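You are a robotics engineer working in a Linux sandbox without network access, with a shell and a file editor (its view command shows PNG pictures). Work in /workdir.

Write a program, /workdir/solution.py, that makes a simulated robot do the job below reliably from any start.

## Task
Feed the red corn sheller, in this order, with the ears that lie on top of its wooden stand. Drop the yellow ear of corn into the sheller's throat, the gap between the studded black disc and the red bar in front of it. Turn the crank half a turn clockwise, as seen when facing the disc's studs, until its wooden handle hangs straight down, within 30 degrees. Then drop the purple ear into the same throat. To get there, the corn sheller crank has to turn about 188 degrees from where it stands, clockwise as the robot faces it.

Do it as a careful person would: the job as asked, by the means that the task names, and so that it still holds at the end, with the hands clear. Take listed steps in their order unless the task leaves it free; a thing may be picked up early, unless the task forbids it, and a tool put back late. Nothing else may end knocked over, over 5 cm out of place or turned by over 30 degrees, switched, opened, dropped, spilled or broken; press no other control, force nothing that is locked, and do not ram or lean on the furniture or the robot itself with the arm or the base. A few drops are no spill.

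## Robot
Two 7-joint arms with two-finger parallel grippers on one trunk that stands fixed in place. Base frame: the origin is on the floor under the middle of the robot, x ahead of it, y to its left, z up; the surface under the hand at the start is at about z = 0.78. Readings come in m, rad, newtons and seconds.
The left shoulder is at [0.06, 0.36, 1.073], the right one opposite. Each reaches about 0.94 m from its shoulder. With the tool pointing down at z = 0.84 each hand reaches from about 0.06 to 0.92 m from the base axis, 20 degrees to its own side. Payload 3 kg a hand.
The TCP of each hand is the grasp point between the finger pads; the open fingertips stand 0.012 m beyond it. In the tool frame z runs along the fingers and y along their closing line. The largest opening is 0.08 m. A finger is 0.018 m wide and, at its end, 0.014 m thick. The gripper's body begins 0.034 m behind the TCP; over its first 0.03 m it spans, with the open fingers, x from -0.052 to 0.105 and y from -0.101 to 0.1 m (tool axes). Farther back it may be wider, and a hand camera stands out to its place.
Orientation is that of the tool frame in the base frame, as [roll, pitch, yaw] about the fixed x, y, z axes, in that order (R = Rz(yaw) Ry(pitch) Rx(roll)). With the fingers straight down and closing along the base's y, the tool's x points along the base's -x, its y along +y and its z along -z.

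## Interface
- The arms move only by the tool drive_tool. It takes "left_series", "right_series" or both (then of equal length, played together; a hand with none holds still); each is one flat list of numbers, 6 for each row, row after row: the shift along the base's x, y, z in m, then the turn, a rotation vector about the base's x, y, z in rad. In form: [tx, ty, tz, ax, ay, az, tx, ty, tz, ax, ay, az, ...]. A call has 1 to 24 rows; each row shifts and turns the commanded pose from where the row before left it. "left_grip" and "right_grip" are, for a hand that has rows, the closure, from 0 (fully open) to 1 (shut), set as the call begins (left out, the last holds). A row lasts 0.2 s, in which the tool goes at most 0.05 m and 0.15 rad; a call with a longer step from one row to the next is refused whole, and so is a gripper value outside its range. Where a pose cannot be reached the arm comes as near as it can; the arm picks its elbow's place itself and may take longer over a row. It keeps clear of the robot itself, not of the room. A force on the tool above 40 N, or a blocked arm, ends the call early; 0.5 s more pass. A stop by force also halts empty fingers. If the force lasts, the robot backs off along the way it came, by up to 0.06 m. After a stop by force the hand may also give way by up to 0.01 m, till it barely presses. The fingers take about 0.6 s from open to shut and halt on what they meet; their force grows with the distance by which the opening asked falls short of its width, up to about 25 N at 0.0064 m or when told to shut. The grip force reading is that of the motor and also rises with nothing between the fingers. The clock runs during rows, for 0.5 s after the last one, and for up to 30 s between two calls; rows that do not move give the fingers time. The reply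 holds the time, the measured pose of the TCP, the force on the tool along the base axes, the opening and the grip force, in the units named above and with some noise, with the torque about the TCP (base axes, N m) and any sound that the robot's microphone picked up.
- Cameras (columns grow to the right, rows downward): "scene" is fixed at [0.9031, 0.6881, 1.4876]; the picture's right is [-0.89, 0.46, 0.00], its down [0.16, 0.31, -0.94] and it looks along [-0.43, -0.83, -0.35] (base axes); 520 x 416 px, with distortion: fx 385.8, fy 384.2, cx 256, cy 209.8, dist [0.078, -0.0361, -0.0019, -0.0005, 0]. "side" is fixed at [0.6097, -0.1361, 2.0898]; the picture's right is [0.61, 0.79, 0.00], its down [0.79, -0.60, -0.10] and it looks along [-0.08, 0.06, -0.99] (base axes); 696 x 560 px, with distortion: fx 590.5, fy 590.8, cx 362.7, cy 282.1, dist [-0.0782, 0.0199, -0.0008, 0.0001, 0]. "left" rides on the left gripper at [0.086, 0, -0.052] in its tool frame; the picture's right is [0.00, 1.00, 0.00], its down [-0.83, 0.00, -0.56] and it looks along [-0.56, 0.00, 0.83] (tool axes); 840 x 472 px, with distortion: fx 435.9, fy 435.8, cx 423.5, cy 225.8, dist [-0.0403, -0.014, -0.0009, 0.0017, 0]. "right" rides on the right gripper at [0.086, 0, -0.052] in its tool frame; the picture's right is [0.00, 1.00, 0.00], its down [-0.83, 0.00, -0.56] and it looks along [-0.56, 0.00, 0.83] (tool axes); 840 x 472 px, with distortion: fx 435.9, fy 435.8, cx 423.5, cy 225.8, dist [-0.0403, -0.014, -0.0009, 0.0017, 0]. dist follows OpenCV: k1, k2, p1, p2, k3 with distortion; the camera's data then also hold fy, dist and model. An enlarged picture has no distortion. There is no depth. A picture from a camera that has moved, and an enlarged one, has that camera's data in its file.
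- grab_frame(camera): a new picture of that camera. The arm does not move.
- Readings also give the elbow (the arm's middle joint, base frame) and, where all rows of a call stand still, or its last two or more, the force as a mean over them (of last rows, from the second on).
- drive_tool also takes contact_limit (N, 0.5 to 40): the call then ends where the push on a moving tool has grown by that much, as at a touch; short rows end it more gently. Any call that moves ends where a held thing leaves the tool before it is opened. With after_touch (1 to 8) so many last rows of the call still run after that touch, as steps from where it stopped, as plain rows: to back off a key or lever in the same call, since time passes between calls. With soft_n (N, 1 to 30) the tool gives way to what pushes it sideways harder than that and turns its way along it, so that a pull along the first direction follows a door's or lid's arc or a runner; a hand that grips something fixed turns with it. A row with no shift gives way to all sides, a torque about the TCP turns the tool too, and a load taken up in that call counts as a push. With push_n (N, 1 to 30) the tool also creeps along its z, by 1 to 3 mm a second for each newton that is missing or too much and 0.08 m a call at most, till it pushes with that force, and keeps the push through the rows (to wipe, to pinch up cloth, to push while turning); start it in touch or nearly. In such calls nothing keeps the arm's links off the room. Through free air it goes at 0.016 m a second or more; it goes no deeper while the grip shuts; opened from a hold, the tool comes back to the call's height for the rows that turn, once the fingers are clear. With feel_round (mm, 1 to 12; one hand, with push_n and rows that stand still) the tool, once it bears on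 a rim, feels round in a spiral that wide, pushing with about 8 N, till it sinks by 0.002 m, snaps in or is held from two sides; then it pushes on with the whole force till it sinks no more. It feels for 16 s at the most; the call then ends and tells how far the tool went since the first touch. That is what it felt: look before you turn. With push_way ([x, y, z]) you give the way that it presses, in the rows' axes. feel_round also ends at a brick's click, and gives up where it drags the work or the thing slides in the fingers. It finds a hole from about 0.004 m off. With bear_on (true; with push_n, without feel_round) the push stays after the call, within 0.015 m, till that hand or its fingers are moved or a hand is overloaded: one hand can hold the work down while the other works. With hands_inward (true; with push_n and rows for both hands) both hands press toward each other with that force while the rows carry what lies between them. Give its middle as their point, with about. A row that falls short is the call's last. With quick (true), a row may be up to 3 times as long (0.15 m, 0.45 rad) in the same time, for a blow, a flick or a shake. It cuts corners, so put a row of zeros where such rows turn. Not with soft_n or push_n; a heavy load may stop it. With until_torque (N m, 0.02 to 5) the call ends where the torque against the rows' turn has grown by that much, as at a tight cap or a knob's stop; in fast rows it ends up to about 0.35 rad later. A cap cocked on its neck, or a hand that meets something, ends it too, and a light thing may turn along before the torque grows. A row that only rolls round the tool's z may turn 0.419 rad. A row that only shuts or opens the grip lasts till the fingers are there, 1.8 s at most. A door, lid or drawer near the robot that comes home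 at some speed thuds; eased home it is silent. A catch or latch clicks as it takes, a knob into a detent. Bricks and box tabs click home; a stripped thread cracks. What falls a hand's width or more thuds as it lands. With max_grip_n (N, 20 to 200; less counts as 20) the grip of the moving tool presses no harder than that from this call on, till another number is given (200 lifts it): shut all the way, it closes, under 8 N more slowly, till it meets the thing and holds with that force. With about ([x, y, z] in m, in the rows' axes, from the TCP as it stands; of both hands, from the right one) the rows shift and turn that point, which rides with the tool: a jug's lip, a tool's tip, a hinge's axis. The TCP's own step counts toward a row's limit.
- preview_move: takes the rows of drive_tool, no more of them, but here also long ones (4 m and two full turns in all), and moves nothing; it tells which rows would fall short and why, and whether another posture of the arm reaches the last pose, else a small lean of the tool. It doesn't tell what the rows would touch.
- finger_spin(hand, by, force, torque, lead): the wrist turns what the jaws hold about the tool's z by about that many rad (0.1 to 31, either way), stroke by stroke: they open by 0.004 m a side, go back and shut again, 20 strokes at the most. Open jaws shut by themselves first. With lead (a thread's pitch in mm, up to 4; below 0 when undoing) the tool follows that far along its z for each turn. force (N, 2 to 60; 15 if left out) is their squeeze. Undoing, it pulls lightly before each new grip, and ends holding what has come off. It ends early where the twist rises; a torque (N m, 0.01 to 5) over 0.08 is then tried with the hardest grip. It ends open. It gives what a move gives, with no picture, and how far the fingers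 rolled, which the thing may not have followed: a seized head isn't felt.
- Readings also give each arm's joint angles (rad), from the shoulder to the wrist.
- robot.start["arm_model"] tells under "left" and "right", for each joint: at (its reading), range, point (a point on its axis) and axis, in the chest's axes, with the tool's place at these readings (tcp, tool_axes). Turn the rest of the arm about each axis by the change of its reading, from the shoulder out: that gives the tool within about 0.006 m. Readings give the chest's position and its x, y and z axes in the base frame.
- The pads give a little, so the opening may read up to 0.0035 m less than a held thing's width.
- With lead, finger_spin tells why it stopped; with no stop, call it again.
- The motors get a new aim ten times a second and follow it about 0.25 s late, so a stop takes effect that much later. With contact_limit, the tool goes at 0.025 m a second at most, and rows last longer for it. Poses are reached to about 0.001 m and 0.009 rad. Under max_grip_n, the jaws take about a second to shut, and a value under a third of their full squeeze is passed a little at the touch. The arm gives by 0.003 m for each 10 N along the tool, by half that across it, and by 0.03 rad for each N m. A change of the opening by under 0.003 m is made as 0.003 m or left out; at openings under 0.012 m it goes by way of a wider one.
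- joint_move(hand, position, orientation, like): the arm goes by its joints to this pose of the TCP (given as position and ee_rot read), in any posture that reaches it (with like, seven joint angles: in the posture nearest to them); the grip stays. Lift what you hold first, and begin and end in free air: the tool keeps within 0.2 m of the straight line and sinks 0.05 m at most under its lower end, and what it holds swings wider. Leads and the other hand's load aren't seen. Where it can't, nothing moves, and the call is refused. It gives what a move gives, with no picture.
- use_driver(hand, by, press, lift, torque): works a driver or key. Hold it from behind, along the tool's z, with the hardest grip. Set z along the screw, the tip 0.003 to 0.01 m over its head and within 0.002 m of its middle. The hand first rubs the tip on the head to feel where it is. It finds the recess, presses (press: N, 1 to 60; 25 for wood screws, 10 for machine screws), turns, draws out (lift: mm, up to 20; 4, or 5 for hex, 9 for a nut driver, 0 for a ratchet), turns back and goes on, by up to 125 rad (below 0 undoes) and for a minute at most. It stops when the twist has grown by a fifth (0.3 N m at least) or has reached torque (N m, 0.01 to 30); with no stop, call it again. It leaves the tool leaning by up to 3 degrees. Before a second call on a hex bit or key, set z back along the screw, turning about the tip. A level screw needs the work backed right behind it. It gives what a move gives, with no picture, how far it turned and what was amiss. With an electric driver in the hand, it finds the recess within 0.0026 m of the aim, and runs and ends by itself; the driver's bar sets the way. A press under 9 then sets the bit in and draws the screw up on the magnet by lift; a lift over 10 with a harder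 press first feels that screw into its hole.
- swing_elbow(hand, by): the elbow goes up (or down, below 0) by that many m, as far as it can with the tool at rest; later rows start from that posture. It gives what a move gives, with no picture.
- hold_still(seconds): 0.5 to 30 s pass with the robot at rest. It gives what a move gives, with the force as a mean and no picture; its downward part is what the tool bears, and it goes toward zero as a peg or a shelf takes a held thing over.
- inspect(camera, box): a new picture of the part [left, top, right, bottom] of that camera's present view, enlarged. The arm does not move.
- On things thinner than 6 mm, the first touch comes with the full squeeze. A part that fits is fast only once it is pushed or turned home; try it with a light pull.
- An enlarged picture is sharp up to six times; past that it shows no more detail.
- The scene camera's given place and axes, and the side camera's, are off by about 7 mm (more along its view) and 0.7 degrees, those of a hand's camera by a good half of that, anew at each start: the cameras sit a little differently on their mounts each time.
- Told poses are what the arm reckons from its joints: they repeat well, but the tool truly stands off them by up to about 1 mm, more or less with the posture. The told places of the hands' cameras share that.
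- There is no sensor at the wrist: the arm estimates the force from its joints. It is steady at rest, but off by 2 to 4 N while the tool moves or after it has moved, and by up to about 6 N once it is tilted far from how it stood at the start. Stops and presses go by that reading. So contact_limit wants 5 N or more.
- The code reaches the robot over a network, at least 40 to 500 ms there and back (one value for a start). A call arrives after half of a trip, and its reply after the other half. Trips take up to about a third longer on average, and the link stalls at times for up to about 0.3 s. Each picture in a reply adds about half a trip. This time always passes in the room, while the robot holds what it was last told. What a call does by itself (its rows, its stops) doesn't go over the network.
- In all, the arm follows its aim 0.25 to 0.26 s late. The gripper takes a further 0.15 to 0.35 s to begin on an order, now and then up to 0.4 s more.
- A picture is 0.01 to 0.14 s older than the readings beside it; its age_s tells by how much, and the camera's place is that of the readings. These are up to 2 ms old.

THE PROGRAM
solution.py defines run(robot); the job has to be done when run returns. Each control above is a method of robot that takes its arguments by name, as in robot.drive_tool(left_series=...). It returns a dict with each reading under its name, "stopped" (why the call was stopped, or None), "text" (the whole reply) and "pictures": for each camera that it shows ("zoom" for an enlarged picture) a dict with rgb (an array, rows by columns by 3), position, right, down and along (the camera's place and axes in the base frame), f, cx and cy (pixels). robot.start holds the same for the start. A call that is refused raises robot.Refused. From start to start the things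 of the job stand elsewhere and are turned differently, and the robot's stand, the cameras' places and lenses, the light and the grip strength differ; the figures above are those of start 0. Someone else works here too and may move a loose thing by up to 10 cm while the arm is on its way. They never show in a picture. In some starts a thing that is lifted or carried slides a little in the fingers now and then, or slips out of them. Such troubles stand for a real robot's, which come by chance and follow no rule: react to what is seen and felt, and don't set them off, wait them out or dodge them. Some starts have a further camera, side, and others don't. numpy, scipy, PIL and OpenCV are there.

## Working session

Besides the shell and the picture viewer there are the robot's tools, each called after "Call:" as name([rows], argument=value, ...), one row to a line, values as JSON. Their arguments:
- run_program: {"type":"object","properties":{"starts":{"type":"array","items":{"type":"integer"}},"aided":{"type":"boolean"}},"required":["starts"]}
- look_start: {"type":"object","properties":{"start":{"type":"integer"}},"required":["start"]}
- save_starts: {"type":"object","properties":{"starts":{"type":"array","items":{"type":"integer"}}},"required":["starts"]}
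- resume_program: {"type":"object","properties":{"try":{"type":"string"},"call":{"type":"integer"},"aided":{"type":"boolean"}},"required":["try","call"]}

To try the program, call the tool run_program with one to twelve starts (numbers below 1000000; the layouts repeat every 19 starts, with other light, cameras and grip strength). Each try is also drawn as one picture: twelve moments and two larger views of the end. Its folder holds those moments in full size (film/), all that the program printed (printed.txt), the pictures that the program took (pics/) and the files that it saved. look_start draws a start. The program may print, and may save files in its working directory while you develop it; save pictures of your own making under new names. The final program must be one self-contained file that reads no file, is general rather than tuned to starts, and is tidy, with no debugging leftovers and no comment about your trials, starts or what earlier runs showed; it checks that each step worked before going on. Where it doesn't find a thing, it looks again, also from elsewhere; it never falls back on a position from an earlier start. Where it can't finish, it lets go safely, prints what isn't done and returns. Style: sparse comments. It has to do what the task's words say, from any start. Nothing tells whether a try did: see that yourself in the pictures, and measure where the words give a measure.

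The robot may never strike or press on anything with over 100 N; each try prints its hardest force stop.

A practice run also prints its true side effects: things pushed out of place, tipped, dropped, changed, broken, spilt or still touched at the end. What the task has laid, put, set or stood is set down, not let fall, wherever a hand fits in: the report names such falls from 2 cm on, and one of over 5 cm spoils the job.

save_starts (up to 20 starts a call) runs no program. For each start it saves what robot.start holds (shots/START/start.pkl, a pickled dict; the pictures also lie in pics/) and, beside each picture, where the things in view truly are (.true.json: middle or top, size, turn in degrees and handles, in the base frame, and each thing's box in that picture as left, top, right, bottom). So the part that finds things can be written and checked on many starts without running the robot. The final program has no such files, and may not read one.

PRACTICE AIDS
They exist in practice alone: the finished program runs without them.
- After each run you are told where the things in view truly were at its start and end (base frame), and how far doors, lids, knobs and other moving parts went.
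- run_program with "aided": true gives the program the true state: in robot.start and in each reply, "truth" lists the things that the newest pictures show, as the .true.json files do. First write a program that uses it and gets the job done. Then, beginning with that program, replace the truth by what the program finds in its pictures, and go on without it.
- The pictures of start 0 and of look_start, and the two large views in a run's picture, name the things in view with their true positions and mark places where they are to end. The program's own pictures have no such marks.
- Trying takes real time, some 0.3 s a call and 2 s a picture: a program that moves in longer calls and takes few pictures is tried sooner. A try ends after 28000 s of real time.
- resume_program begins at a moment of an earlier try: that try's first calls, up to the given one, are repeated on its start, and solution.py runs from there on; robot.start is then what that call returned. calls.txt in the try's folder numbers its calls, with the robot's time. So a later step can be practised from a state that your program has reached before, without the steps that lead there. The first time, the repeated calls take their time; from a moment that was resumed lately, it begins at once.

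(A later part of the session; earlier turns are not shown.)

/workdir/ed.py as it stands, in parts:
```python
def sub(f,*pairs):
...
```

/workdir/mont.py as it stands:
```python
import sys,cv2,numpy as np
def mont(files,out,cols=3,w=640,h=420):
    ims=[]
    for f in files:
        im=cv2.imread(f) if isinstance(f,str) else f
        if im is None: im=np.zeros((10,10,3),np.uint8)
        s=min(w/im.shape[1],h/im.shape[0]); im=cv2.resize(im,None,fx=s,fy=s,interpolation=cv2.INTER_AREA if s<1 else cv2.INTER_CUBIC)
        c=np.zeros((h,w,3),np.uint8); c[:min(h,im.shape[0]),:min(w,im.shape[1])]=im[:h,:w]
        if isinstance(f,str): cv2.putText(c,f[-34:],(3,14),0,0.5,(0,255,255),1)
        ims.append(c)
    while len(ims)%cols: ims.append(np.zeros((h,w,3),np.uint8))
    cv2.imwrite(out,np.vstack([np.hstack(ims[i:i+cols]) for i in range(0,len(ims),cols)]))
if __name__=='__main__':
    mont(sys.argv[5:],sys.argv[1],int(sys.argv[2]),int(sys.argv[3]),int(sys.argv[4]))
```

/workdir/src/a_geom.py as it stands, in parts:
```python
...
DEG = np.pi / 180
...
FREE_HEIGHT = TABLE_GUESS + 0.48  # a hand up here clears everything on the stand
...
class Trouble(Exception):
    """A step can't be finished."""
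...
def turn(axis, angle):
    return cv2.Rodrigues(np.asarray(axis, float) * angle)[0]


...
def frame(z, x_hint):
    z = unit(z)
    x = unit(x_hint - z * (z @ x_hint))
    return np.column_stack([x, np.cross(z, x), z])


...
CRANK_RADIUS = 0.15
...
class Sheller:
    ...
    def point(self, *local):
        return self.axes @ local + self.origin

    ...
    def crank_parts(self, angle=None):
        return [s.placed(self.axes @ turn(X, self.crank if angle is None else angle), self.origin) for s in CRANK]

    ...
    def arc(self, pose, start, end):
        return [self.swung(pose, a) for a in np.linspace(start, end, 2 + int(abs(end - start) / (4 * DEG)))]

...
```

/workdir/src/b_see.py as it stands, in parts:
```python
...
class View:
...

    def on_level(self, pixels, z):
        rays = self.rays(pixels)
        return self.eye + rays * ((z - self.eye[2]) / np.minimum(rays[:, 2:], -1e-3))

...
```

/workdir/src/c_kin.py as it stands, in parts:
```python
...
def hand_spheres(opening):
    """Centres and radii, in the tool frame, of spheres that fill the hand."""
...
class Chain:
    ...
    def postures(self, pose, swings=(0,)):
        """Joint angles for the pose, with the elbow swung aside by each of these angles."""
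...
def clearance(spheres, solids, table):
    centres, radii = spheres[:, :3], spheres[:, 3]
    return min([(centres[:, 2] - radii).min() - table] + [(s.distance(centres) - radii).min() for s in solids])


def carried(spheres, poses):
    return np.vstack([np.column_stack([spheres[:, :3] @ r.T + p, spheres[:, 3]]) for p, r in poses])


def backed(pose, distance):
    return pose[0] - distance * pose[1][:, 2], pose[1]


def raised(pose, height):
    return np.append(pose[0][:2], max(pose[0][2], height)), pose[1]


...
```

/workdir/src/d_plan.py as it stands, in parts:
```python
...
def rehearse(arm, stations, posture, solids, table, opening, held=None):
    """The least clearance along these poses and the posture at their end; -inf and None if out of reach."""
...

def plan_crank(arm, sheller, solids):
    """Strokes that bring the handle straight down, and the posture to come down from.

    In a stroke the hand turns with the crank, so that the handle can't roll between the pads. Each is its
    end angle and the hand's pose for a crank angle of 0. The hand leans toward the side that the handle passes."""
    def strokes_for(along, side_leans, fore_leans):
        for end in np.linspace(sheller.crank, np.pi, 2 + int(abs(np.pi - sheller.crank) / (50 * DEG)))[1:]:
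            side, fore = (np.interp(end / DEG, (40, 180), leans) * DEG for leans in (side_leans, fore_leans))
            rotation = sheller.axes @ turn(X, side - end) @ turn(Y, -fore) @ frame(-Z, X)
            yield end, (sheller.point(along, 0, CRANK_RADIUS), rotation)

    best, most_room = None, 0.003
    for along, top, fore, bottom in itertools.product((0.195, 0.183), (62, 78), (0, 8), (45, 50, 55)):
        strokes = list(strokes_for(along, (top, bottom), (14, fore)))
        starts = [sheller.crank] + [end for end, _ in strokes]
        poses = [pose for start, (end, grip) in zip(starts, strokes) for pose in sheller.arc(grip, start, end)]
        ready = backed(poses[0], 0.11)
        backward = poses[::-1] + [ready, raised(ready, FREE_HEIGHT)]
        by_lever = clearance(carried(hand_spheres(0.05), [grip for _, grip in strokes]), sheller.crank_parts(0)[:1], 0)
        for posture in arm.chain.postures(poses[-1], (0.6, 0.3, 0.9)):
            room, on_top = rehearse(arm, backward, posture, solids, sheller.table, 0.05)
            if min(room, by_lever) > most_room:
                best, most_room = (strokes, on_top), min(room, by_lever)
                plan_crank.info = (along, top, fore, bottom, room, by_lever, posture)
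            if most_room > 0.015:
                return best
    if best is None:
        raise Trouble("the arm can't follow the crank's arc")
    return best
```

```bash
cd /workdir && cat src/e_job.py src/z_dev.py mk.sh ed.py h.py
```

```text
# ---------------------------------------------------------------- the job

# Places to look from, in the sheller's frame: hand, eye, target.
THROAT = "right", (-0.12, 0.0, 0.31), (-0.02, 0.0, 0.0)
BOWL = "right", (-0.34, 0.0, 0.24), (-0.07, 0.0, -0.2)
RIGHT_FRONT = "right", (-0.24, 0.0, 0.36), (-0.1, 0.03, -0.22)
RIGHT_SIDE = "right", (0.0, -0.27, 0.3), (0.06, 0.0, 0.0)
LEFT_SIDE = "left", (-0.12, 0.3, 0.3), (0.03, 0.0, -0.02)
LEFT_FRONT = "left", (-0.24, 0.33, 0.36), (-0.08, 0.3, -0.22)


class Job:
    def __init__(self, robot):
        self.robot = robot
        readings = dict(robot.start)
        self.arms = {side: Arm(robot, side, readings) for side in SIDES}
        self.mounts = {camera: np.zeros(6) for camera in ("scene",) + SIDES}
        self.arm = self.arms["right"]
        self.sheller, self.stand, self.bowl, self.ears = None, None, [], {}

    def engage(self, side):
        """Makes this the working arm, with the other out of its way."""
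        for arm in self.arms.values():
            if arm.side != side:
                arm.travel(arm.rest)
        self.arm = self.arms[side]
        return self.arm

    def obstacles(self, but=None):
        return self.sheller.solids() + self.bowl + [ear for paint, ear in self.ears.items() if paint != but]

    def fixtures(self):
        return self.sheller.solids() + self.bowl

    def view(self, camera=None):
        camera = camera or self.arm.side
        return View(camera, self.robot.grab_frame(camera=camera)["pictures"][camera], self.mounts[camera])

    def lookout_pose(self, side, eye, target):
        return self.arms[side].looking(self.sheller.point(*eye), self.sheller.point(*target))

    def look_from(self, side, eye, target):
        self.engage(side).travel(self.lookout_pose(side, eye, target))
        return self.view()

    # ------------------------------------------------------------ looking round

    def survey(self):
        views = [View(camera, self.robot.start["pictures"][camera], mount) for camera, mount in self.mounts.items()]
        for side, y in (("right", -0.2), ("left", 0.2), ("right", 0.0), (None, None)):
            self.sheller = search_sheller(views)
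            if self.sheller:
                self.sheller, share = fit_sheller(views, self.sheller, self.mounts)
                if share > 0.5:
                    break
            if side is None:
                raise Trouble("the sheller wasn't found")
            for mount in self.mounts.values():
                mount[:] = 0
            arm = self.engage(side)
            arm.travel(arm.looking(np.array([0.3, y, 1.5]), np.array([0.65, y / 2, TABLE_GUESS])))
            views.append(self.view())

        close = [self.look_from(*lookout) for lookout in (RIGHT_FRONT, RIGHT_SIDE, LEFT_SIDE, LEFT_FRONT)]
        self.sheller, _ = fit_sheller(views + close, self.sheller, self.mounts)
        views = [view for view in views + close if view.camera in SIDES]
        self.stand = search_stand(views, self.sheller)
        foot = search_bowl(views, self.sheller)
        self.bowl = [] if foot is None else bowl_solids(foot)
        self.read_crank(views)
        for paint in ("yellow", "purple", "white"):
            ear = search_ear(close, paint, self.stand, self.sheller.table + EAR_RADIUS, self.fixtures())
            if ear:
                self.ears[paint] = ear

    def read_crank(self, views):
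        """Measures the crank's angle, from more sides if these pictures don't tell."""
        more = (self.look_from(*lookout) for lookout in (THROAT, LEFT_SIDE))
        while views[-1] is not None:
            angle = search_crank(views, self.sheller)
            if angle is not None:
                self.sheller.crank = fit_crank(views, self.sheller, angle, self.bowl)
                return
            views = views + [next(more, None)]
        raise Trouble("the crank wasn't found")

    def spot_ear(self, views, paint):
        """The ear in the throat, on the stand or, given two pictures, in the bowl or on the sheller; or None."""
        sheller, fixtures = self.sheller, self.fixtures()

        def best(ears):
            return max(filter(None, ears), key=lambda e: np.prod(ear_match(views, e, fixtures)), default=None)

        def near_throat(*heights):
            area = area_round(sheller.point(-0.03, 0, 0), 0.16)
            return [search_ear(views, paint, area, sheller.origin[2] + z, fixtures, FREE) for z in heights]

        ear = best(near_throat(0.01, 0.04))
        if ear and sheller.in_throat(ear):
            return ear
        lying = search_ear(views, paint, self.stand, sheller.table + EAR_RADIUS, fixtures)
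        if lying and ear_match(views, lying, fixtures)[0] > 0.75:
            return lying
        return best([ear, lying] + near_throat(0.09, -0.17)) if len(views) > 1 else None

    def find_ear(self, paint):
        views = []
        for lookout in (THROAT, RIGHT_FRONT, BOWL, LEFT_FRONT, LEFT_SIDE, RIGHT_SIDE):
            views.append(self.look_from(*lookout))
            ear = self.spot_ear(views, paint)
            if ear:
                self.ears[paint] = ear
                return ear
        raise Trouble(f"the {paint} ear wasn't found")

    # ------------------------------------------------------------ feeding an ear

    def feed(self, paint):
        for attempts_left in range(10, -1, -1):
            ear = self.ears.get(paint) or self.find_ear(paint)
            if self.sheller.in_throat(ear):
                return
            if attempts_left:
                self.try_feeding(ear)
        raise Trouble(f"the {paint} ear didn't get into the throat")

    def try_feeding(self, ear):
        grasp, posture = plan_grasp(self.arms.values(), ear, self.sheller, self.obstacles(ear.paint))
        arm = self.engage(grasp.arm.side)
        hover = grasp.hover(ear)
        arm.travel(hover, posture)
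        del self.ears[ear.paint]
        seen = self.still_there(ear, 0.008)
        if not seen:
            return
        pose = grasp.pose(seen)
        near = backed(pose, 0.05)
        arm.grip(grasp.opening)
        if arm.go(near) and self.still_there(seen, 0.008) and arm.feel_to(pose) and self.still_there(seen, 0.012):
            arm.grip(0)
            if self.holds_ear() and arm.go(near, hover, step=0.025):
                self.carry_to_throat(grasp.held(seen))
            if self.holds_ear():
                self.put_back(hover, pose)
            arm.grip(grasp.opening if arm.pose[0][2] < hover[0][2] else FULL_OPENING)
        if arm.pose[0][2] < near[0][2] + 0.005:
            arm.go(near, hover)
        arm.grip(FULL_OPENING)

    def still_there(self, ear, tolerance):
        """The ear as the hand's camera shows it now; None if it has been moved."""
        views, fixtures = [self.view()], self.fixtures()
        seen = fit_ear(views, ear, fixtures, LYING)
        shift = np.linalg.norm(seen.spheres() - ear.spheres(), axis=1).mean()
        return seen if shift < tolerance and ear_match(views, seen, fixtures)[0] > 0.55 else None

    def holds_ear(self):
        return 0.024 < self.arm.width < 0.046 and self.arm.reading("finger_force") > 5

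    def in_hand(self, held):
        """How the ear sits in the fingers now, in the tool frame."""
        position, rotation = pose = self.arm.pose
        ear = fit_ear([self.view()], held.placed(rotation, position), [], IN_HAND, rotation)
        return ear.relative_to(pose)

    def carry_to_throat(self, held):
        """Ends over the throat with the ear dropped, else wherever it was lost or can't go on."""
        arm, sheller, solids = self.arm, self.sheller, self.obstacles()
        stations, way = plan_carry(arm, arm.pose, arm.joints, sheller, held, solids) or (None, None)
        if not (stations and arm.go(*stations, step=0.03)):
            return
        for _ in range(3):
            held, opening = self.in_hand(held), arm.width + 0.009
            release = plan_release(sheller, held, way, opening, solids)
            if release is None or not self.holds_ear():
                return
            above = raised(release, stations[-1][0][2])
            if arm.go(above) and arm.feel_to(release):
                arm.grip(opening)
                arm.wait(0.6)
            arm.go(raised(arm.pose, above[0][2]), step=0.015)
            if not self.holds_ear():
                return

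    def put_back(self, hover, pose):
        """Lowers the held ear to where it was taken from."""
        arm = self.arm
        if arm.pose[0][2] > pose[0][2] + 0.06:
            arm.go(raised(hover, arm.pose[0][2]), hover, backed(pose, 0.09))
        if self.holds_ear():
            arm.feel_to(pose)

    # ------------------------------------------------------------ turning the crank

    def turn_crank(self):
        for attempts_left in range(3, -1, -1):
            self.read_crank([self.look_from(*RIGHT_SIDE)])
            if abs(self.sheller.crank - np.pi) < (10 if attempts_left else 25) * DEG:
                return
            if attempts_left:
                self.try_turning()
        raise Trouble("the crank's handle didn't come to hang down")

    def try_turning(self):
        arm, sheller = self.engage("right"), self.sheller
        strokes, posture = plan_crank(arm, sheller, sheller.body() + self.bowl + list(self.ears.values()))
        first = sheller.swung(strokes[0][1], sheller.crank)
        arm.travel(backed(first, 0.11), posture)
        if arm.go(backed(first, 0.045)) and arm.feel_to(first):
            for end, grip in strokes:
                if not self.stroke(end, grip):
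                    break
        arm.go(backed(arm.pose, 0.14), step=0.02)
        arm.grip(FULL_OPENING)
        arm.go(self.lookout_pose(*RIGHT_SIDE))

    def stroke(self, end, grip):
        """Takes the handle, turns the crank to the end angle and lets go; False if that went wrong."""
        arm, arc = self.arm, self.sheller.arc(grip, self.sheller.crank, end)
        done = (arm.is_at(arc[0]) or arm.go(arc[0])) and 0.02 < arm.grip(0) < 0.033 and arm.drive(arc) and arm.width > 0.02
        self.sheller.crank = self.sheller.angle_of(arm.pose[0])
        arm.grip(0.05)
        return done

    def clear_hands(self):
        for arm in sorted(self.arms.values(), key=lambda a: a is not self.arm):
            arm.travel(arm.rest)


def run(robot):
    job = Job(robot)
    steps = [("find the sheller", job.survey),
             ("drop the yellow ear into the throat", lambda: job.feed("yellow")),
             ("turn the crank till its handle hangs down", job.turn_crank),
             ("drop the purple ear into the throat", lambda: job.feed("purple"))]
    for k, (_, step) in enumerate(steps):
        try:
            step()
        except (Trouble, robot.Refused) as trouble:
            print(f"Stopped: {trouble}. Not done: {'; '.join(name for name, _ in steps[k:])}.")
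            break
    else:
        print("Both ears are in the throat and the crank's handle hangs down.")
    try:
        job.clear_hands()
    except (Trouble, robot.Refused) as trouble:
        print(f"The hands aren't back at rest: {trouble}.")


# ---- development logging only
import pickle as _pk, time as _time
np.set_printoptions(precision=3, suppress=True, linewidth=220)
_LOG = {"views": [], "truth": None, "job": None, "stack": []}
def _fmt(x):
    j = _LOG["job"]; o = j.sheller.origin if j and j.sheller else 0
    if isinstance(x, Ear): return f"Ear({x.paint},{x.centre - (o if x.centre[2] > .3 else 0)},{x.axis})"
    if isinstance(x, Sheller): return f"Sheller({x.origin},{x.yaw:.3f},{x.crank / DEG:.1f})"
    if isinstance(x, Grasp): return f"Grasp({x.arm.side},{x.facing},{x.offset},{np.array([x.roll, x.pitch, x.skew]) / DEG},{x.opening},{x.aside})"
    if isinstance(x, tuple) and len(x) == 2 and getattr(x[1], 'shape', 0) == (3, 3): return f"P({x[0] - o},z{x[1][:, 2]},x{x[1][:, 0]})"
    if isinstance(x, (tuple, list)): return "[" + ",".join(map(_fmt, x[:3])) + "]"
    if isinstance(x, float): return f"{x:.3f}"
    return str(x)
def _trace(owner, name, post=None):
    f = getattr(owner, name) if owner else globals()[name]
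    def g(*a, **k):
        _LOG["stack"].append(name)
        try: r = f(*a, **k)
        finally: _LOG["stack"].pop()
        if not (name == "travel" and a[1] is a[0].rest or name == "go" and r and _LOG["stack"][-1:] == ["travel"]): print("  " * len(_LOG["stack"]) + name, "->", _fmt(r), post(a, r) if post else "")
        return r
    setattr(owner, name, g) if owner else globals().__setitem__(name, g)
def _arm(a, r):
    m = a[0]; R = m.readings
    return f"{m.side} t={R['t']} {_fmt(m.pose)} w={m.width} F={m.reading('force')} {R.get('stopped') or ''} {[(k, R.pop(k)) for k in list(R) if 'sound' in k or 'heard' in k] or ''}"
def _truth(a=None, r=None):
    T = _LOG["truth"]; j = _LOG["job"]
    if not T: return ""
    return "  TRUE " + " ".join(f"{np.array(t['centre']) - j.sheller.origin}y{t['yaw']}t{t['tilt']}" if 'ear' in t['name'] else f"crank{t['now'] - 180:.1f}" for t in T if 'ear' in t['name'] or 'now' in t)
def _hand(a, r):
    T = _LOG["truth"]; j = _LOG["job"]; p, R = j.arm.pose
    return "  TRUE " + " ".join(f"{(np.array(t['centre']) - p) @ R}t{t['tilt']}" for t in T or [] if 'ear' in t['name'] and np.linalg.norm(t['centre'] - p) < 0.08)
for _n in ("go", "grip", "travel"): _trace(Arm, _n, _arm)
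for _n in ("plan_grasp", "plan_release", "plan_carry", "search_bowl", "search_stand", "fit_sheller", "search_sheller"): _trace(None, _n)
for _n in ("spot_ear", "still_there"): _trace(Job, _n, lambda a, r: f"match {_fmt(_LOG.get('match'))}" + _truth())
_trace(Job, "in_hand", _hand)
_trace(Job, "read_crank", lambda a, r: f"{a[0].sheller.crank / DEG:.1f}" + _truth())
_trace(Job, "survey", lambda a, r: _fmt(a[0].sheller) + _fmt(list(a[0].ears.values())))
for _n in ("try_feeding", "try_turning", "turn_crank", "stroke", "put_back", "find_ear"): _trace(Job, _n)
_match = ear_match
def ear_match(*a):
    _LOG["match"] = r = _match(*a); return r
_drive = Arm.drive
def _d(self, *a, **k):
    r = _drive(self, *a, **k)
    if _LOG["stack"][-1] == "stroke": print("      arc", _arm((self,), r))
    return r
Arm.drive = _d
def _view(self, camera=None):
    camera = camera or self.arm.side
    r = self.robot.grab_frame(camera=camera); p = r["pictures"][camera]
    _LOG["truth"] = r.get("truth")
    _LOG["views"].append(dict(p, cam=camera, tag="/".join(_LOG["stack"]), truth=r.get("truth"), pose=self.arm.pose, width=self.arm.width))
    print("  " * len(_LOG["stack"]) + f"[view {len(_LOG['views']) - 1} {camera}]")
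    return View(camera, p, self.mounts[camera])
Job.view = _view
_init = Job.__init__
def _i(self, robot):
    _init(self, robot); _LOG["job"] = self
Job.__init__ = _i
_run = run
def run(robot):
    try: _run(robot)
    finally:
        j = _LOG["job"]
        print("cpu", _time.process_time())
        _pk.dump(dict(views=_LOG["views"], mounts=j.mounts, sheller=j.sheller and (j.sheller.origin, j.sheller.yaw, j.sheller.crank)), open("log.pkl", "wb"))
cd /workdir; cat src/a_geom.py src/b_see.py src/c_kin.py src/d_plan.py src/e_job.py > solution.py
[ "$1" = dev ] && cat src/z_dev.py >> solution.py
python3 -c "import solution"; wc -l solution.py
def sub(f,*pairs):
    s=open(f).read()
    for a,b in zip(pairs[::2],pairs[1::2]):
        if isinstance(a,tuple):
            i=s.index(a[0]); j=s.index(a[1],i) if a[1] else len(s); s=s[:i]+b+s[j:]
        else:
            assert a in s,a; s=s.replace(a,b)
    open(f,'w').write(s)
for _f in ('a_geom','b_see','c_kin','d_plan','e_job'): exec(compile(open(f'src/{_f}.py').read(),_f,'exec'))
import pickle,sys,glob,time,json
from mont import mont
np.set_printoptions(precision=4,suppress=True,linewidth=200)
def piv_of(tr): return np.array([t for t in tr if 'pivot' in t][0]['pivot'])
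def ears_of(tr): return [Ear(c,t['centre'],turn(Z,t['yaw']*DEG)@X) for c,t in zip(('yellow','purple','white'),[t for t in tr if 'ear' in t['name']])]
def drawit(v,things):
    im=v.rgb[:,:,::-1].astype(np.uint8).copy()
    for t in things:
        if t is None: continue
        for p in v.project(outline(v,t,5)[0]):
            if np.abs(p).max()<5000: cv2.circle(im,tuple(np.round(p).astype(int)),1,(0,255,0),-1)
    return im
def logs(pat):
    for f in sorted(glob.glob(f'runs/{pat}/log.pkl')):
        L=pickle.load(open(f,'rb'))
        for i,d in enumerate(L['views']):
            yield f.split('/')[1],i,d,L
def masks(v):
    P=v.paints; return (np.dstack([P['white']*0,P['yellow'],P['purple']])*255).astype(np.uint8)
def bgr(v): return v.rgb[:,:,::-1].astype(np.uint8).copy()
```

```bash
cd /workdir && cat t16.py t11.py summ.py; ls runs | tail -20
```

```text
from h import *
class R: pass
for s in (0,1,4,16):
    r=R(); r.start=pickle.load(open(f'shots/{s}/start.pkl','rb'))
    J=Job(r); arm=J.arms['right']
    tr=max((json.load(open(f))['things'] for f in glob.glob(f'shots/{s}/pics/*.true.json')),key=len)
    piv=piv_of(tr); sheller=Sheller(piv,0,-8*DEG); solids=sheller.body()+bowl_solids(piv+[-0.015,-0.005,-0.22])
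    res=[]
    for span,along,top,f0,fore,bottom in itertools.product((50,40),(0.195,0.185),(62,78),(14,),(0,8),(47,52)):
        strokes=[]
        for end in np.linspace(sheller.crank, np.pi, 2 + int(abs(np.pi - sheller.crank) / (span * DEG)))[1:]:
            side, fo = (np.interp(end / DEG, (40, 180), leans) * DEG for leans in ((top,bottom), (f0,fore)))
            strokes.append((end,(sheller.point(along,0,CRANK_RADIUS),sheller.axes @ turn(X, side - end) @ turn(Y, -fo) @ frame(-Z, X))))
        starts = [sheller.crank] + [end for end, _ in strokes]
        poses = [pose for start, (end, grip) in zip(starts, strokes) for pose in sheller.arc(grip, start, end)]
        ready = backed(poses[0], 0.11); back = polyline(poses[::-1] + [ready, raised(ready, FREE_HEIGHT)],step=0.015,angle=0.15)
        bl=clearance(carried(hand_spheres(0.05), [grip for _, grip in strokes]), sheller.crank_parts(0)[:1], 0)
        hc=clearance(carried(hand_spheres(0.05), back), solids, sheller.table)
        for sw in (0,0.15,0.3,0.45,0.6):
          for q in arm.chain.postures(poses[-1],(sw,)):
            Q=arm.chain.follow(back,q)
            if Q is None: continue
            lc=[clearance(arm.chain.link_spheres(x),solids,sheller.table) for x in Q]; Q=np.array(Q)
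            res.append((round(min(bl,hc,min(lc)),3),span,along,top,f0,fore,bottom,sw,'lever %.3f hand %.3f links %.3f@%d'%(bl,hc,min(lc),np.argmin(lc)),'q3 %.2f minq4 %.2f minq7 %.2f'%(q[2],Q[:,3].min(),Q[:,6].min())))
    res.sort(reverse=True); print(s,piv,len(res))
    for sp in (50,40):
        for x in [x for x in res if x[1]==sp][:5]: print('  ',x)
from h import *
class R: pass
for s in range(19):
    r=R(); r.start=pickle.load(open(f'shots/{s}/start.pkl','rb'))
    arms=[Arm(r,k,r.start) for k in SIDES]
    T={}
    tr=max((json.load(open(f))['things'] for f in glob.glob(f'shots/{s}/pics/*.true.json')),key=len)
    piv=piv_of(tr); E=ears_of(tr); sh=Sheller(piv,0,-8*DEG); bowl=bowl_solids(piv+[-0.015,-0.005,-0.22])
    print(s,piv)
    if 'g' in sys.argv[1]:
      for k in (0,1):
        t=time.time()
        try:
            g,q=plan_grasp(arms,E[k],sh,sh.solids()+bowl+E[k+1:])
            print('   ',E[k].paint,E[k].centre-piv,g.arm.side,g.facing,g.offset,np.round(np.array([g.roll,g.pitch,g.skew])/DEG),g.opening,g.aside,q.round(2),round(time.time()-t,1))
        except Trouble as e: print(e)
    if 'c' in sys.argv[1]:
        t=time.time()
        try:
            arc,q=plan_crank(arms[1],sh,sh.body()+bowl); print('    crank',*[np.round(x,3) for x in plan_crank.info],q.round(2),round(time.time()-t,1))
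        except Trouble as e: print(e)
import pickle,json,sys,numpy as np
np.set_printoptions(precision=3,suppress=True)
for s in map(int,sys.argv[1:]):
    d=pickle.load(open(f'shots/{s}/start.pkl','rb'))
    print('==',s,list(d['pictures']),'L',d['left_position'],d['left_ee_rot'],'R',d['right_position'],d['right_ee_rot'],'chest',d['chest position'], 'scene',d['pictures']['scene']['position'], d['pictures']['scene']['rgb'].shape, d['pictures']['left']['rgb'].shape)
    for t in json.load(open(f'shots/{s}/pics/000_scene.true.json'))['things']:
        t.pop('box',0); print('   ',t)
002_start12
002_start13
003_start12
004_start0
005_start1
005_start11
005_start14
005_start2
005_start3
005_start5
005_start7
005_start8
007_start0
008_start0
008_start1
008_start2
008_start3
008_start4
008_start5
```

```bash
cd /workdir && cat > e.py <<'E'
from ed import sub
sub('src/d_plan.py',
('def plan_crank(',None),
'''def plan_crank(arm, sheller, solids):
    """Strokes that bring the handle down, and the posture to come down from.

    In a stroke the hand turns with the crank, so that the handle can't roll between the pads. Each is its
    end angle and the hand's pose for a crank angle of 0. The hand leans toward the side that the handle passes."""
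    def strokes_for(goal, along, side_leans):
        for end in np.linspace(sheller.crank, goal, 2 + int(abs(goal - sheller.crank) / (50 * DEG)))[1:]:
            side, fore = (np.interp(end, (40 * DEG, goal), leans) * DEG for leans in (side_leans, (14, 0)))
            rotation = sheller.axes @ turn(X, side - end) @ turn(Y, -fore) @ frame(-Z, X)
            yield end, (sheller.point(along, 0, CRANK_RADIUS), rotation)

    best, most_room = None, 0.003
    for goal, top, along, bottom in itertools.product((180, 174), (62, 78), (0.195, 0.185), (52, 57, 47)):
        strokes = list(strokes_for(goal * DEG, along, (top, bottom)))
        starts = [sheller.crank] + [end for end, _ in strokes]
        poses = [pose for start, (end, grip) in zip(starts, strokes) for pose in sheller.arc(grip, start, end)]
        ready = backed(poses[0], 0.11)
        backward = poses[::-1] + [ready, raised(ready, FREE_HEIGHT)]
        by_lever = clearance(carried(hand_spheres(0.05), [grip for _, grip in strokes]), sheller.crank_parts(0)[:1], 0)
        for posture in arm.chain.postures(poses[-1], (0.15, 0, 0.3)):
            room, on_top = rehearse(arm, backward, posture, solids, sheller.table, 0.05)
            if min(room, by_lever) > most_room:
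                best, most_room = (strokes, on_top), min(room, by_lever)
                plan_crank.info = (goal, top, along, bottom, room, by_lever, posture)
            if most_room > 0.012:
                return best
    if best is None:
        raise Trouble("the arm can't follow the crank's arc")
    return best
''')
sub('src/b_see.py',('    def on_level','    def holds'),'')
E
python3 e.py; python3 t11.py c
```

```text
0 [ 0.6  -0.18  1.  ]
    crank 180 62 0.195 52 0.02 0.014 [-0.438  1.14   0.768  1.324  0.292  0.881 -3.374] [-0.18  0.47  0.55  1.1  -0.06  1.32 -2.82] 0.1
1 [ 0.6  -0.08  1.  ]
    crank 180 62 0.195 52 0.02 0.014 [-0.303  1.214  0.827  1.254  0.208  0.783 -3.246] [ 0.05  0.62  0.52  0.86 -0.17  1.39 -2.67] 0.1
2 [ 0.6  -0.13  1.  ]
    crank 180 62 0.195 52 0.02 0.014 [-0.376  1.173  0.8    1.302  0.253  0.825 -3.313] [-0.08  0.53  0.54  1.01 -0.11  1.34 -2.74] 0.1
3 [ 0.6  -0.13  1.  ]
    crank 180 62 0.195 52 0.02 0.014 [-0.376  1.172  0.8    1.302  0.254  0.825 -3.313] [-0.08  0.53  0.54  1.01 -0.11  1.34 -2.74] 0.1
4 [ 0.65 -0.08  1.  ]
    crank 180 78 0.185 57 0.012 0.014 [-0.203  1.396  0.86   0.885  0.186  0.961 -3.252] [-0.09  0.73  0.65  0.79 -0.01  1.3  -2.74] 1.1
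5 [ 0.6  -0.13  1.  ]
    crank 180 62 0.195 52 0.02 0.014 [-0.377  1.171  0.8    1.304  0.255  0.825 -3.313] [-0.08  0.53  0.54  1.01 -0.11  1.34 -2.74] 0.0
6 [ 0.65 -0.13  1.  ]
    crank 180 78 0.195 57 0.012 0.014 [-0.243  1.4    0.829  0.832  0.209  1.048 -3.289] [-0.15  0.74  0.64  0.75  0.01  1.34 -2.81] 0.8
7 [ 0.6  -0.18  1.  ]
    crank 180 62 0.195 52 0.02 0.014 [-0.438  1.139  0.768  1.325  0.292  0.881 -3.374] [-0.18  0.47  0.55  1.1  -0.06  1.32 -2.82] 0.0
8 [ 0.6  -0.13  1.  ]
    crank 180 62 0.195 52 0.02 0.014 [-0.376  1.173  0.8    1.302  0.253  0.824 -3.313] [-0.08  0.53  0.54  1.01 -0.11  1.34 -2.74] 0.0
9 [ 0.6  -0.13  1.  ]
    crank 180 62 0.195 52 0.02 0.014 [-0.376  1.172  0.8    1.302  0.254  0.825 -3.313] [-0.08  0.53  0.54  1.01 -0.11  1.34 -2.74] 0.0
10 [ 0.6  -0.13  1.  ]
    crank 180 62 0.195 52 0.02 0.014 [-0.376  1.173  0.8    1.302  0.254  0.826 -3.313] [-0.08  0.53  0.54  1.01 -0.11  1.34 -2.74] 0.0
11 [ 0.65 -0.13  1.  ]
    crank 180 78 0.195 57 0.012 0.014 [-0.243  1.401  0.829  0.832  0.208  1.048 -3.289] [-0.15  0.74  0.65  0.76  0.01  1.34 -2.81] 0.8
12 [ 0.6  -0.08  1.  ]
    crank 180 62 0.195 52 0.02 0.014 [-0.303  1.215  0.827  1.254  0.207  0.783 -3.246] [ 0.05  0.62  0.52  0.87 -0.17  1.39 -2.67] 0.0
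13 [ 0.6  -0.18  1.  ]
    crank 180 62 0.195 52 0.02 0.014 [-0.437  1.141  0.768  1.323  0.291  0.881 -3.374] [-0.18  0.47  0.55  1.1  -0.06  1.32 -2.82] 0.0
14 [ 0.6  -0.08  1.  ]
    crank 180 62 0.195 52 0.02 0.014 [-0.303  1.215  0.827  1.254  0.207  0.783 -3.246] [ 0.05  0.62  0.52  0.87 -0.17  1.39 -2.67] 0.0
15 [ 0.65 -0.08  1.  ]
    crank 180 78 0.185 57 0.012 0.014 [-0.205  1.394  0.86   0.889  0.186  0.959 -3.252] [-0.09  0.73  0.65  0.79 -0.01  1.3  -2.74] 1.1
16 [ 0.65 -0.18  1.  ]
    crank 180 78 0.195 57 0.012 0.014 [-0.314  1.371  0.797  0.868  0.241  1.094 -3.336] [-0.25  0.7   0.64  0.82  0.06  1.35 -2.88] 0.8
17 [ 0.6  -0.08  1.  ]
    crank 180 62 0.195 52 0.02 0.014 [-0.303  1.216  0.827  1.252  0.206  0.784 -3.246] [ 0.05  0.62  0.52  0.86 -0.17  1.39 -2.67] 0.0
18 [ 0.6  -0.08  1.  ]
    crank 180 62 0.195 52 0.02 0.014 [-0.303  1.215  0.827  1.253  0.207  0.783 -3.246] [ 0.05  0.62  0.52  0.86 -0.17  1.39 -2.67] 0.0
```

```bash
cd /workdir && cat > e.py <<'E'
from ed import sub
sub('src/z_dev.py',
'_LOG = {"views"','''_print = print; _OUT = []
def print(*a): _OUT.append(" ".join(map(str, a)))
_LOG = {"views"''',
'''        print("cpu", _time.process_time())
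''','''        open("trace.txt", "w").write("\\n".join(_OUT))
        _print(_OUT[-1][:200]); [_print(l) for l in _OUT if l.startswith(("Stopped", "Both", "The hands"))]
        _print("cpu %.0f feeds %d turns %d stops %d" % (_time.process_time(), sum("try_feeding ->" in l for l in _OUT), sum("try_turning ->" in l for l in _OUT), sum("go -> False" in l for l in _OUT)))
''')
E
python3 e.py; sh mk.sh dev
```

```text
1250 solution.py
```

Call:
run_program(starts=[0,2,4,6,9,10,15,16,17,18], aided=true)

```text
start 0: the program ran to its end; ended at 120 s after 65 calls; force stops 0; side effects: none; picture: runs/009_start0/film.png
truly, at the start (base frame, m): dried corn ear middle [0.331, -0.137, 0.799], turned 54.0 degrees; corn sheller's throat top [0.575, -0.18, 0.985], turned 0.0 degrees; corn sheller crank middle [0.641, -0.177, 1.022], turned to 172.0 degrees (shut 0.0, open 360.0); dried corn ear middle [0.468, 0.068, 0.799], turned -54.0 degrees
truly, at the end (base frame, m): dried corn ear middle [0.581, -0.181, 1.008], turned 89.0 degrees; corn sheller's throat top [0.575, -0.18, 0.985], turned 0.0 degrees; corn sheller crank middle [0.641, -0.197, 0.986], turned to 309.7 degrees (shut 0.0, open 360.0); dried corn ear middle [0.468, 0.068, 0.799], turned -54.0 degrees
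truly, parts that move: corn sheller crank turns from 0 (shut) to 360 (open) degrees: 172 at the start, 168 to 309.7 on the way, 309.7 at the end
Stopped: the arm can't follow the crank's arc. Not done: turn the crank till its handle hangs down; drop the purple ear into the throat.
Stopped: the arm can't follow the crank's arc. Not done: turn the crank till its handle hangs down; drop the purple ear into the throat.
cpu 8 feeds 1 turns 2 stops 2

start 2: the program ran to its end; ended at 167 s after 92 calls; force stops 0; side effects: none; picture: runs/009_start2/film.png
truly, at the start (base frame, m): dried corn ear middle [0.333, -0.041, 0.799], turned -90.0 degrees; corn sheller's throat top [0.575, -0.13, 0.985], turned 0.0 degrees; corn sheller crank middle [0.641, -0.127, 1.022], turned to 172.0 degrees (shut 0.0, open 360.0); dried corn ear middle [0.436, 0.253, 0.799], turned 145.0 degrees
truly, at the end (base frame, m): dried corn ear middle [0.581, -0.124, 1.008], turned -89.0 degrees; corn sheller's throat top [0.575, -0.13, 0.985], turned 0.0 degrees; corn sheller crank middle [0.641, -0.128, 0.978], turned to 364.9 degrees (shut 0.0, open 360.0); dried corn ear middle [0.556, -0.137, 1.036], turned 93.0 degrees
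truly, parts that move: corn sheller crank turns from 0 (shut) to 360 (open) degrees: 172 at the start, 172 to 364.9 on the way, 364.9 at the end
Both ears are in the throat and the crank's handle hangs down.
Both ears are in the throat and the crank's handle hangs down.
cpu 8 feeds 2 turns 2 stops 1

start 4: the program ran to its end; ended at 98 s after 49 calls; force stops 0; side effects: none; picture: runs/009_start4/film.png
truly, at the start (base frame, m): dried corn ear middle [0.462, -0.057, 0.799], turned -74.0 degrees; corn sheller's throat top [0.625, -0.08, 0.985], turned 0.0 degrees; corn sheller crank middle [0.691, -0.077, 1.022], turned to 172.0 degrees (shut 0.0, open 360.0); dried corn ear middle [0.534, 0.271, 0.799], turned -176.0 degrees
truly, at the end (base frame, m): dried corn ear middle [0.631, -0.073, 1.008], turned -89.0 degrees; corn sheller's throat top [0.625, -0.08, 0.985], turned 0.0 degrees; corn sheller crank middle [0.691, -0.094, 1.018], turned to 217.7 degrees (shut 0.0, open 360.0); dried corn ear middle [0.534, 0.271, 0.799], turned -176.0 degrees
truly, parts that move: corn sheller crank turns from 0 (shut) to 360 (open) degrees: 172 at the start, 172 to 217.7 on the way, 217.7 at the end
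Stopped: the arm can't follow the crank's arc. Not done: turn the crank till its handle hangs down; drop the purple ear into the throat.
Stopped: the arm can't follow the crank's arc. Not done: turn the crank till its handle hangs down; drop the purple ear into the throat.
cpu 10 feeds 1 turns 1 stops 1

start 6: the program ran to its end; ended at 87 s after 49 calls; force stops 0; side effects: none; picture: runs/009_start6/film.png
truly, at the start (base frame, m): dried corn ear middle [0.406, -0.079, 0.799], turned -65.0 degrees; corn sheller's throat top [0.625, -0.13, 0.985], turned 0.0 degrees; corn sheller crank middle [0.691, -0.127, 1.022], turned to 172.0 degrees (shut 0.0, open 360.0); dried corn ear middle [0.454, 0.184, 0.799], turned -143.0 degrees
truly, at the end (base frame, m): dried corn ear middle [0.631, -0.128, 1.008], turned -89.0 degrees; corn sheller's throat top [0.625, -0.13, 0.985], turned 0.0 degrees; corn sheller crank middle [0.691, -0.144, 1.018], turned to 217.0 degrees (shut 0.0, open 360.0); dried corn ear middle [0.454, 0.184, 0.799], turned -143.0 degrees
truly, parts that move: corn sheller crank turns from 0 (shut) to 360 (open) degrees: 172 at the start, 171.9 to 217 on the way, 217 at the end
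Stopped: the arm can't follow the crank's arc. Not done: turn the crank till its handle hangs down; drop the purple ear into the throat.
Stopped: the arm can't follow the crank's arc. Not done: turn the crank till its handle hangs down; drop the purple ear into the throat.
cpu 10 feeds 1 turns 1 stops 2

start 9: the program ran to its end; ended at 180 s after 93 calls; force stops 0; side effects: none; picture: runs/009_start9/film.png
truly, at the start (base frame, m): dried corn ear middle [0.366, -0.081, 0.799], turned -48.0 degrees; corn sheller's throat top [0.575, -0.13, 0.985], turned 0.0 degrees; corn sheller crank middle [0.641, -0.127, 1.022], turned to 172.0 degrees (shut 0.0, open 360.0); dried corn ear middle [0.38, 0.156, 0.799], turned 168.0 degrees
truly, at the end (base frame, m): dried corn ear middle [0.581, -0.132, 1.008], turned -89.0 degrees; corn sheller's throat top [0.575, -0.13, 0.985], turned 0.0 degrees; corn sheller crank middle [0.641, -0.13, 0.978], turned to 359.9 degrees (shut 0.0, open 360.0); dried corn ear middle [0.555, -0.141, 1.036], turned 93.0 degrees
truly, parts that move: corn sheller crank turns from 0 (shut) to 360 (open) degrees: 172 at the start, 170.5 to 360 on the way, 359.9 at the end
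Both ears are in the throat and the crank's handle hangs down.
Both ears are in the throat and the crank's handle hangs down.
cpu 8 feeds 2 turns 2 stops 1

start 10: the program ran to its end; ended at 182 s after 81 calls; force stops 0; side effects: none; picture: runs/009_start10/film.png
truly, at the start (base frame, m): dried corn ear middle [0.332, -0.036, 0.799], turned -7.0 degrees; corn sheller's throat top [0.575, -0.13, 0.985], turned 0.0 degrees; corn sheller crank middle [0.641, -0.127, 1.022], turned to 172.0 degrees (shut 0.0, open 360.0); dried corn ear middle [0.4, 0.139, 0.799], turned -131.0 degrees
truly, at the end (base frame, m): dried corn ear middle [0.58, -0.127, 1.008], turned -89.0 degrees; corn sheller's throat top [0.575, -0.13, 0.985], turned 0.0 degrees; corn sheller crank middle [0.641, -0.126, 0.978], turned to 369.1 degrees (shut 0.0, open 360.0); dried corn ear middle [0.555, -0.142, 1.036], turned 93.0 degrees
truly, parts that move: corn sheller crank turns from 0 (shut) to 360 (open) degrees: 172 at the start, 172 to 369.3 on the way, 369.1 at the end
Both ears are in the throat and the crank's handle hangs down.
Both ears are in the throat and the crank's handle hangs down.
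cpu 8 feeds 2 turns 1 stops 0

start 15: the program ran to its end; ended at 116 s after 57 calls; force stops 0; side effects: none; picture: runs/009_start15/film.png
truly, at the start (base frame, m): dried corn ear middle [0.451, -0.029, 0.799], turned -83.0 degrees; corn sheller's throat top [0.625, -0.08, 0.985], turned 0.0 degrees; corn sheller crank middle [0.691, -0.077, 1.022], turned to 172.0 degrees (shut 0.0, open 360.0); dried corn ear middle [0.523, 0.224, 0.799], turned -176.0 degrees
truly, at the end (base frame, m): dried corn ear middle [0.631, -0.077, 1.008], turned -89.0 degrees; corn sheller's throat top [0.625, -0.08, 0.985], turned 0.0 degrees; corn sheller crank middle [0.691, -0.097, 0.985], turned to 310.7 degrees (shut 0.0, open 360.0); dried corn ear middle [0.523, 0.224, 0.799], turned -176.0 degrees
truly, parts that move: corn sheller crank turns from 0 (shut) to 360 (open) degrees: 172 at the start, 170.8 to 310.7 on the way, 310.7 at the end
Stopped: the arm can't follow the crank's arc. Not done: turn the crank till its handle hangs down; drop the purple ear into the throat.
Stopped: the arm can't follow the crank's arc. Not done: turn the crank till its handle hangs down; drop the purple ear into the throat.
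cpu 9 feeds 1 turns 1 stops 1

start 16: the program ran to its end; ended at 100 s after 49 calls; force stops 0; side effects: none; picture: runs/009_start16/film.png
truly, at the start (base frame, m): dried corn ear middle [0.434, -0.124, 0.799], turned -127.0 degrees; corn sheller's throat top [0.625, -0.18, 0.985], turned 0.0 degrees; corn sheller crank middle [0.691, -0.177, 1.022], turned to 172.0 degrees (shut 0.0, open 360.0); dried corn ear middle [0.553, 0.171, 0.799], turned -157.0 degrees
truly, at the end (base frame, m): dried corn ear middle [0.631, -0.172, 1.008], turned -89.0 degrees; corn sheller's throat top [0.625, -0.18, 0.985], turned 0.0 degrees; corn sheller crank middle [0.691, -0.193, 1.018], turned to 216.8 degrees (shut 0.0, open 360.0); dried corn ear middle [0.553, 0.171, 0.799], turned -157.0 degrees
truly, parts that move: corn sheller crank turns from 0 (shut) to 360 (open) degrees: 172 at the start, 171.9 to 216.8 on the way, 216.8 at the end
Stopped: the arm can't follow the crank's arc. Not done: turn the crank till its handle hangs down; drop the purple ear into the throat.
Stopped: the arm can't follow the crank's arc. Not done: turn the crank till its handle hangs down; drop the purple ear into the throat.
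cpu 10 feeds 1 turns 1 stops 2

start 17: the program ran to its end; ended at 147 s after 80 calls; force stops 0; side effects: none; picture: runs/009_start17/film.png
truly, at the start (base frame, m): dried corn ear middle [0.429, -0.031, 0.799], turned -94.0 degrees; corn sheller's throat top [0.575, -0.08, 0.985], turned 0.0 degrees; corn sheller crank middle [0.641, -0.077, 1.022], turned to 172.0 degrees (shut 0.0, open 360.0); dried corn ear middle [0.534, 0.15, 0.799], turned 28.0 degrees
truly, at the end (base frame, m): dried corn ear middle [0.581, -0.075, 1.008], turned -89.0 degrees; corn sheller's throat top [0.575, -0.08, 0.985], turned 0.0 degrees; corn sheller crank middle [0.641, -0.076, 0.978], turned to 369.5 degrees (shut 0.0, open 360.0); dried corn ear middle [0.555, -0.084, 1.036], turned 93.0 degrees
truly, parts that move: corn sheller crank turns from 0 (shut) to 360 (open) degrees: 172 at the start, 171.3 to 370.7 on the way, 369.5 at the end
Both ears are in the throat and the crank's handle hangs down.
Both ears are in the throat and the crank's handle hangs down.
cpu 8 feeds 2 turns 1 stops 0

start 18: the program ran to its end; ended at 179 s after 93 calls; force stops 0; side effects: none; picture: runs/009_start18/film.png
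truly, at the start (base frame, m): dried corn ear middle [0.364, -0.001, 0.799], turned 13.0 degrees; corn sheller's throat top [0.575, -0.08, 0.985], turned 0.0 degrees; corn sheller crank middle [0.641, -0.077, 1.022], turned to 172.0 degrees (shut 0.0, open 360.0); dried corn ear middle [0.396, 0.248, 0.799], turned -105.0 degrees
truly, at the end (base frame, m): dried corn ear middle [0.581, -0.08, 1.008], turned 89.0 degrees; corn sheller's throat top [0.575, -0.08, 0.985], turned 0.0 degrees; corn sheller crank middle [0.641, -0.083, 0.978], turned to 352.4 degrees (shut 0.0, open 360.0); dried corn ear middle [0.556, -0.064, 1.036], turned -93.0 degrees
truly, parts that move: corn sheller crank turns from 0 (shut) to 360 (open) degrees: 172 at the start, 171.3 to 352.4 on the way, 352.4 at the end
Both ears are in the throat and the crank's handle hangs down.
Both ears are in the throat and the crank's handle hangs down.
cpu 9 feeds 2 turns 2 stops 1
```

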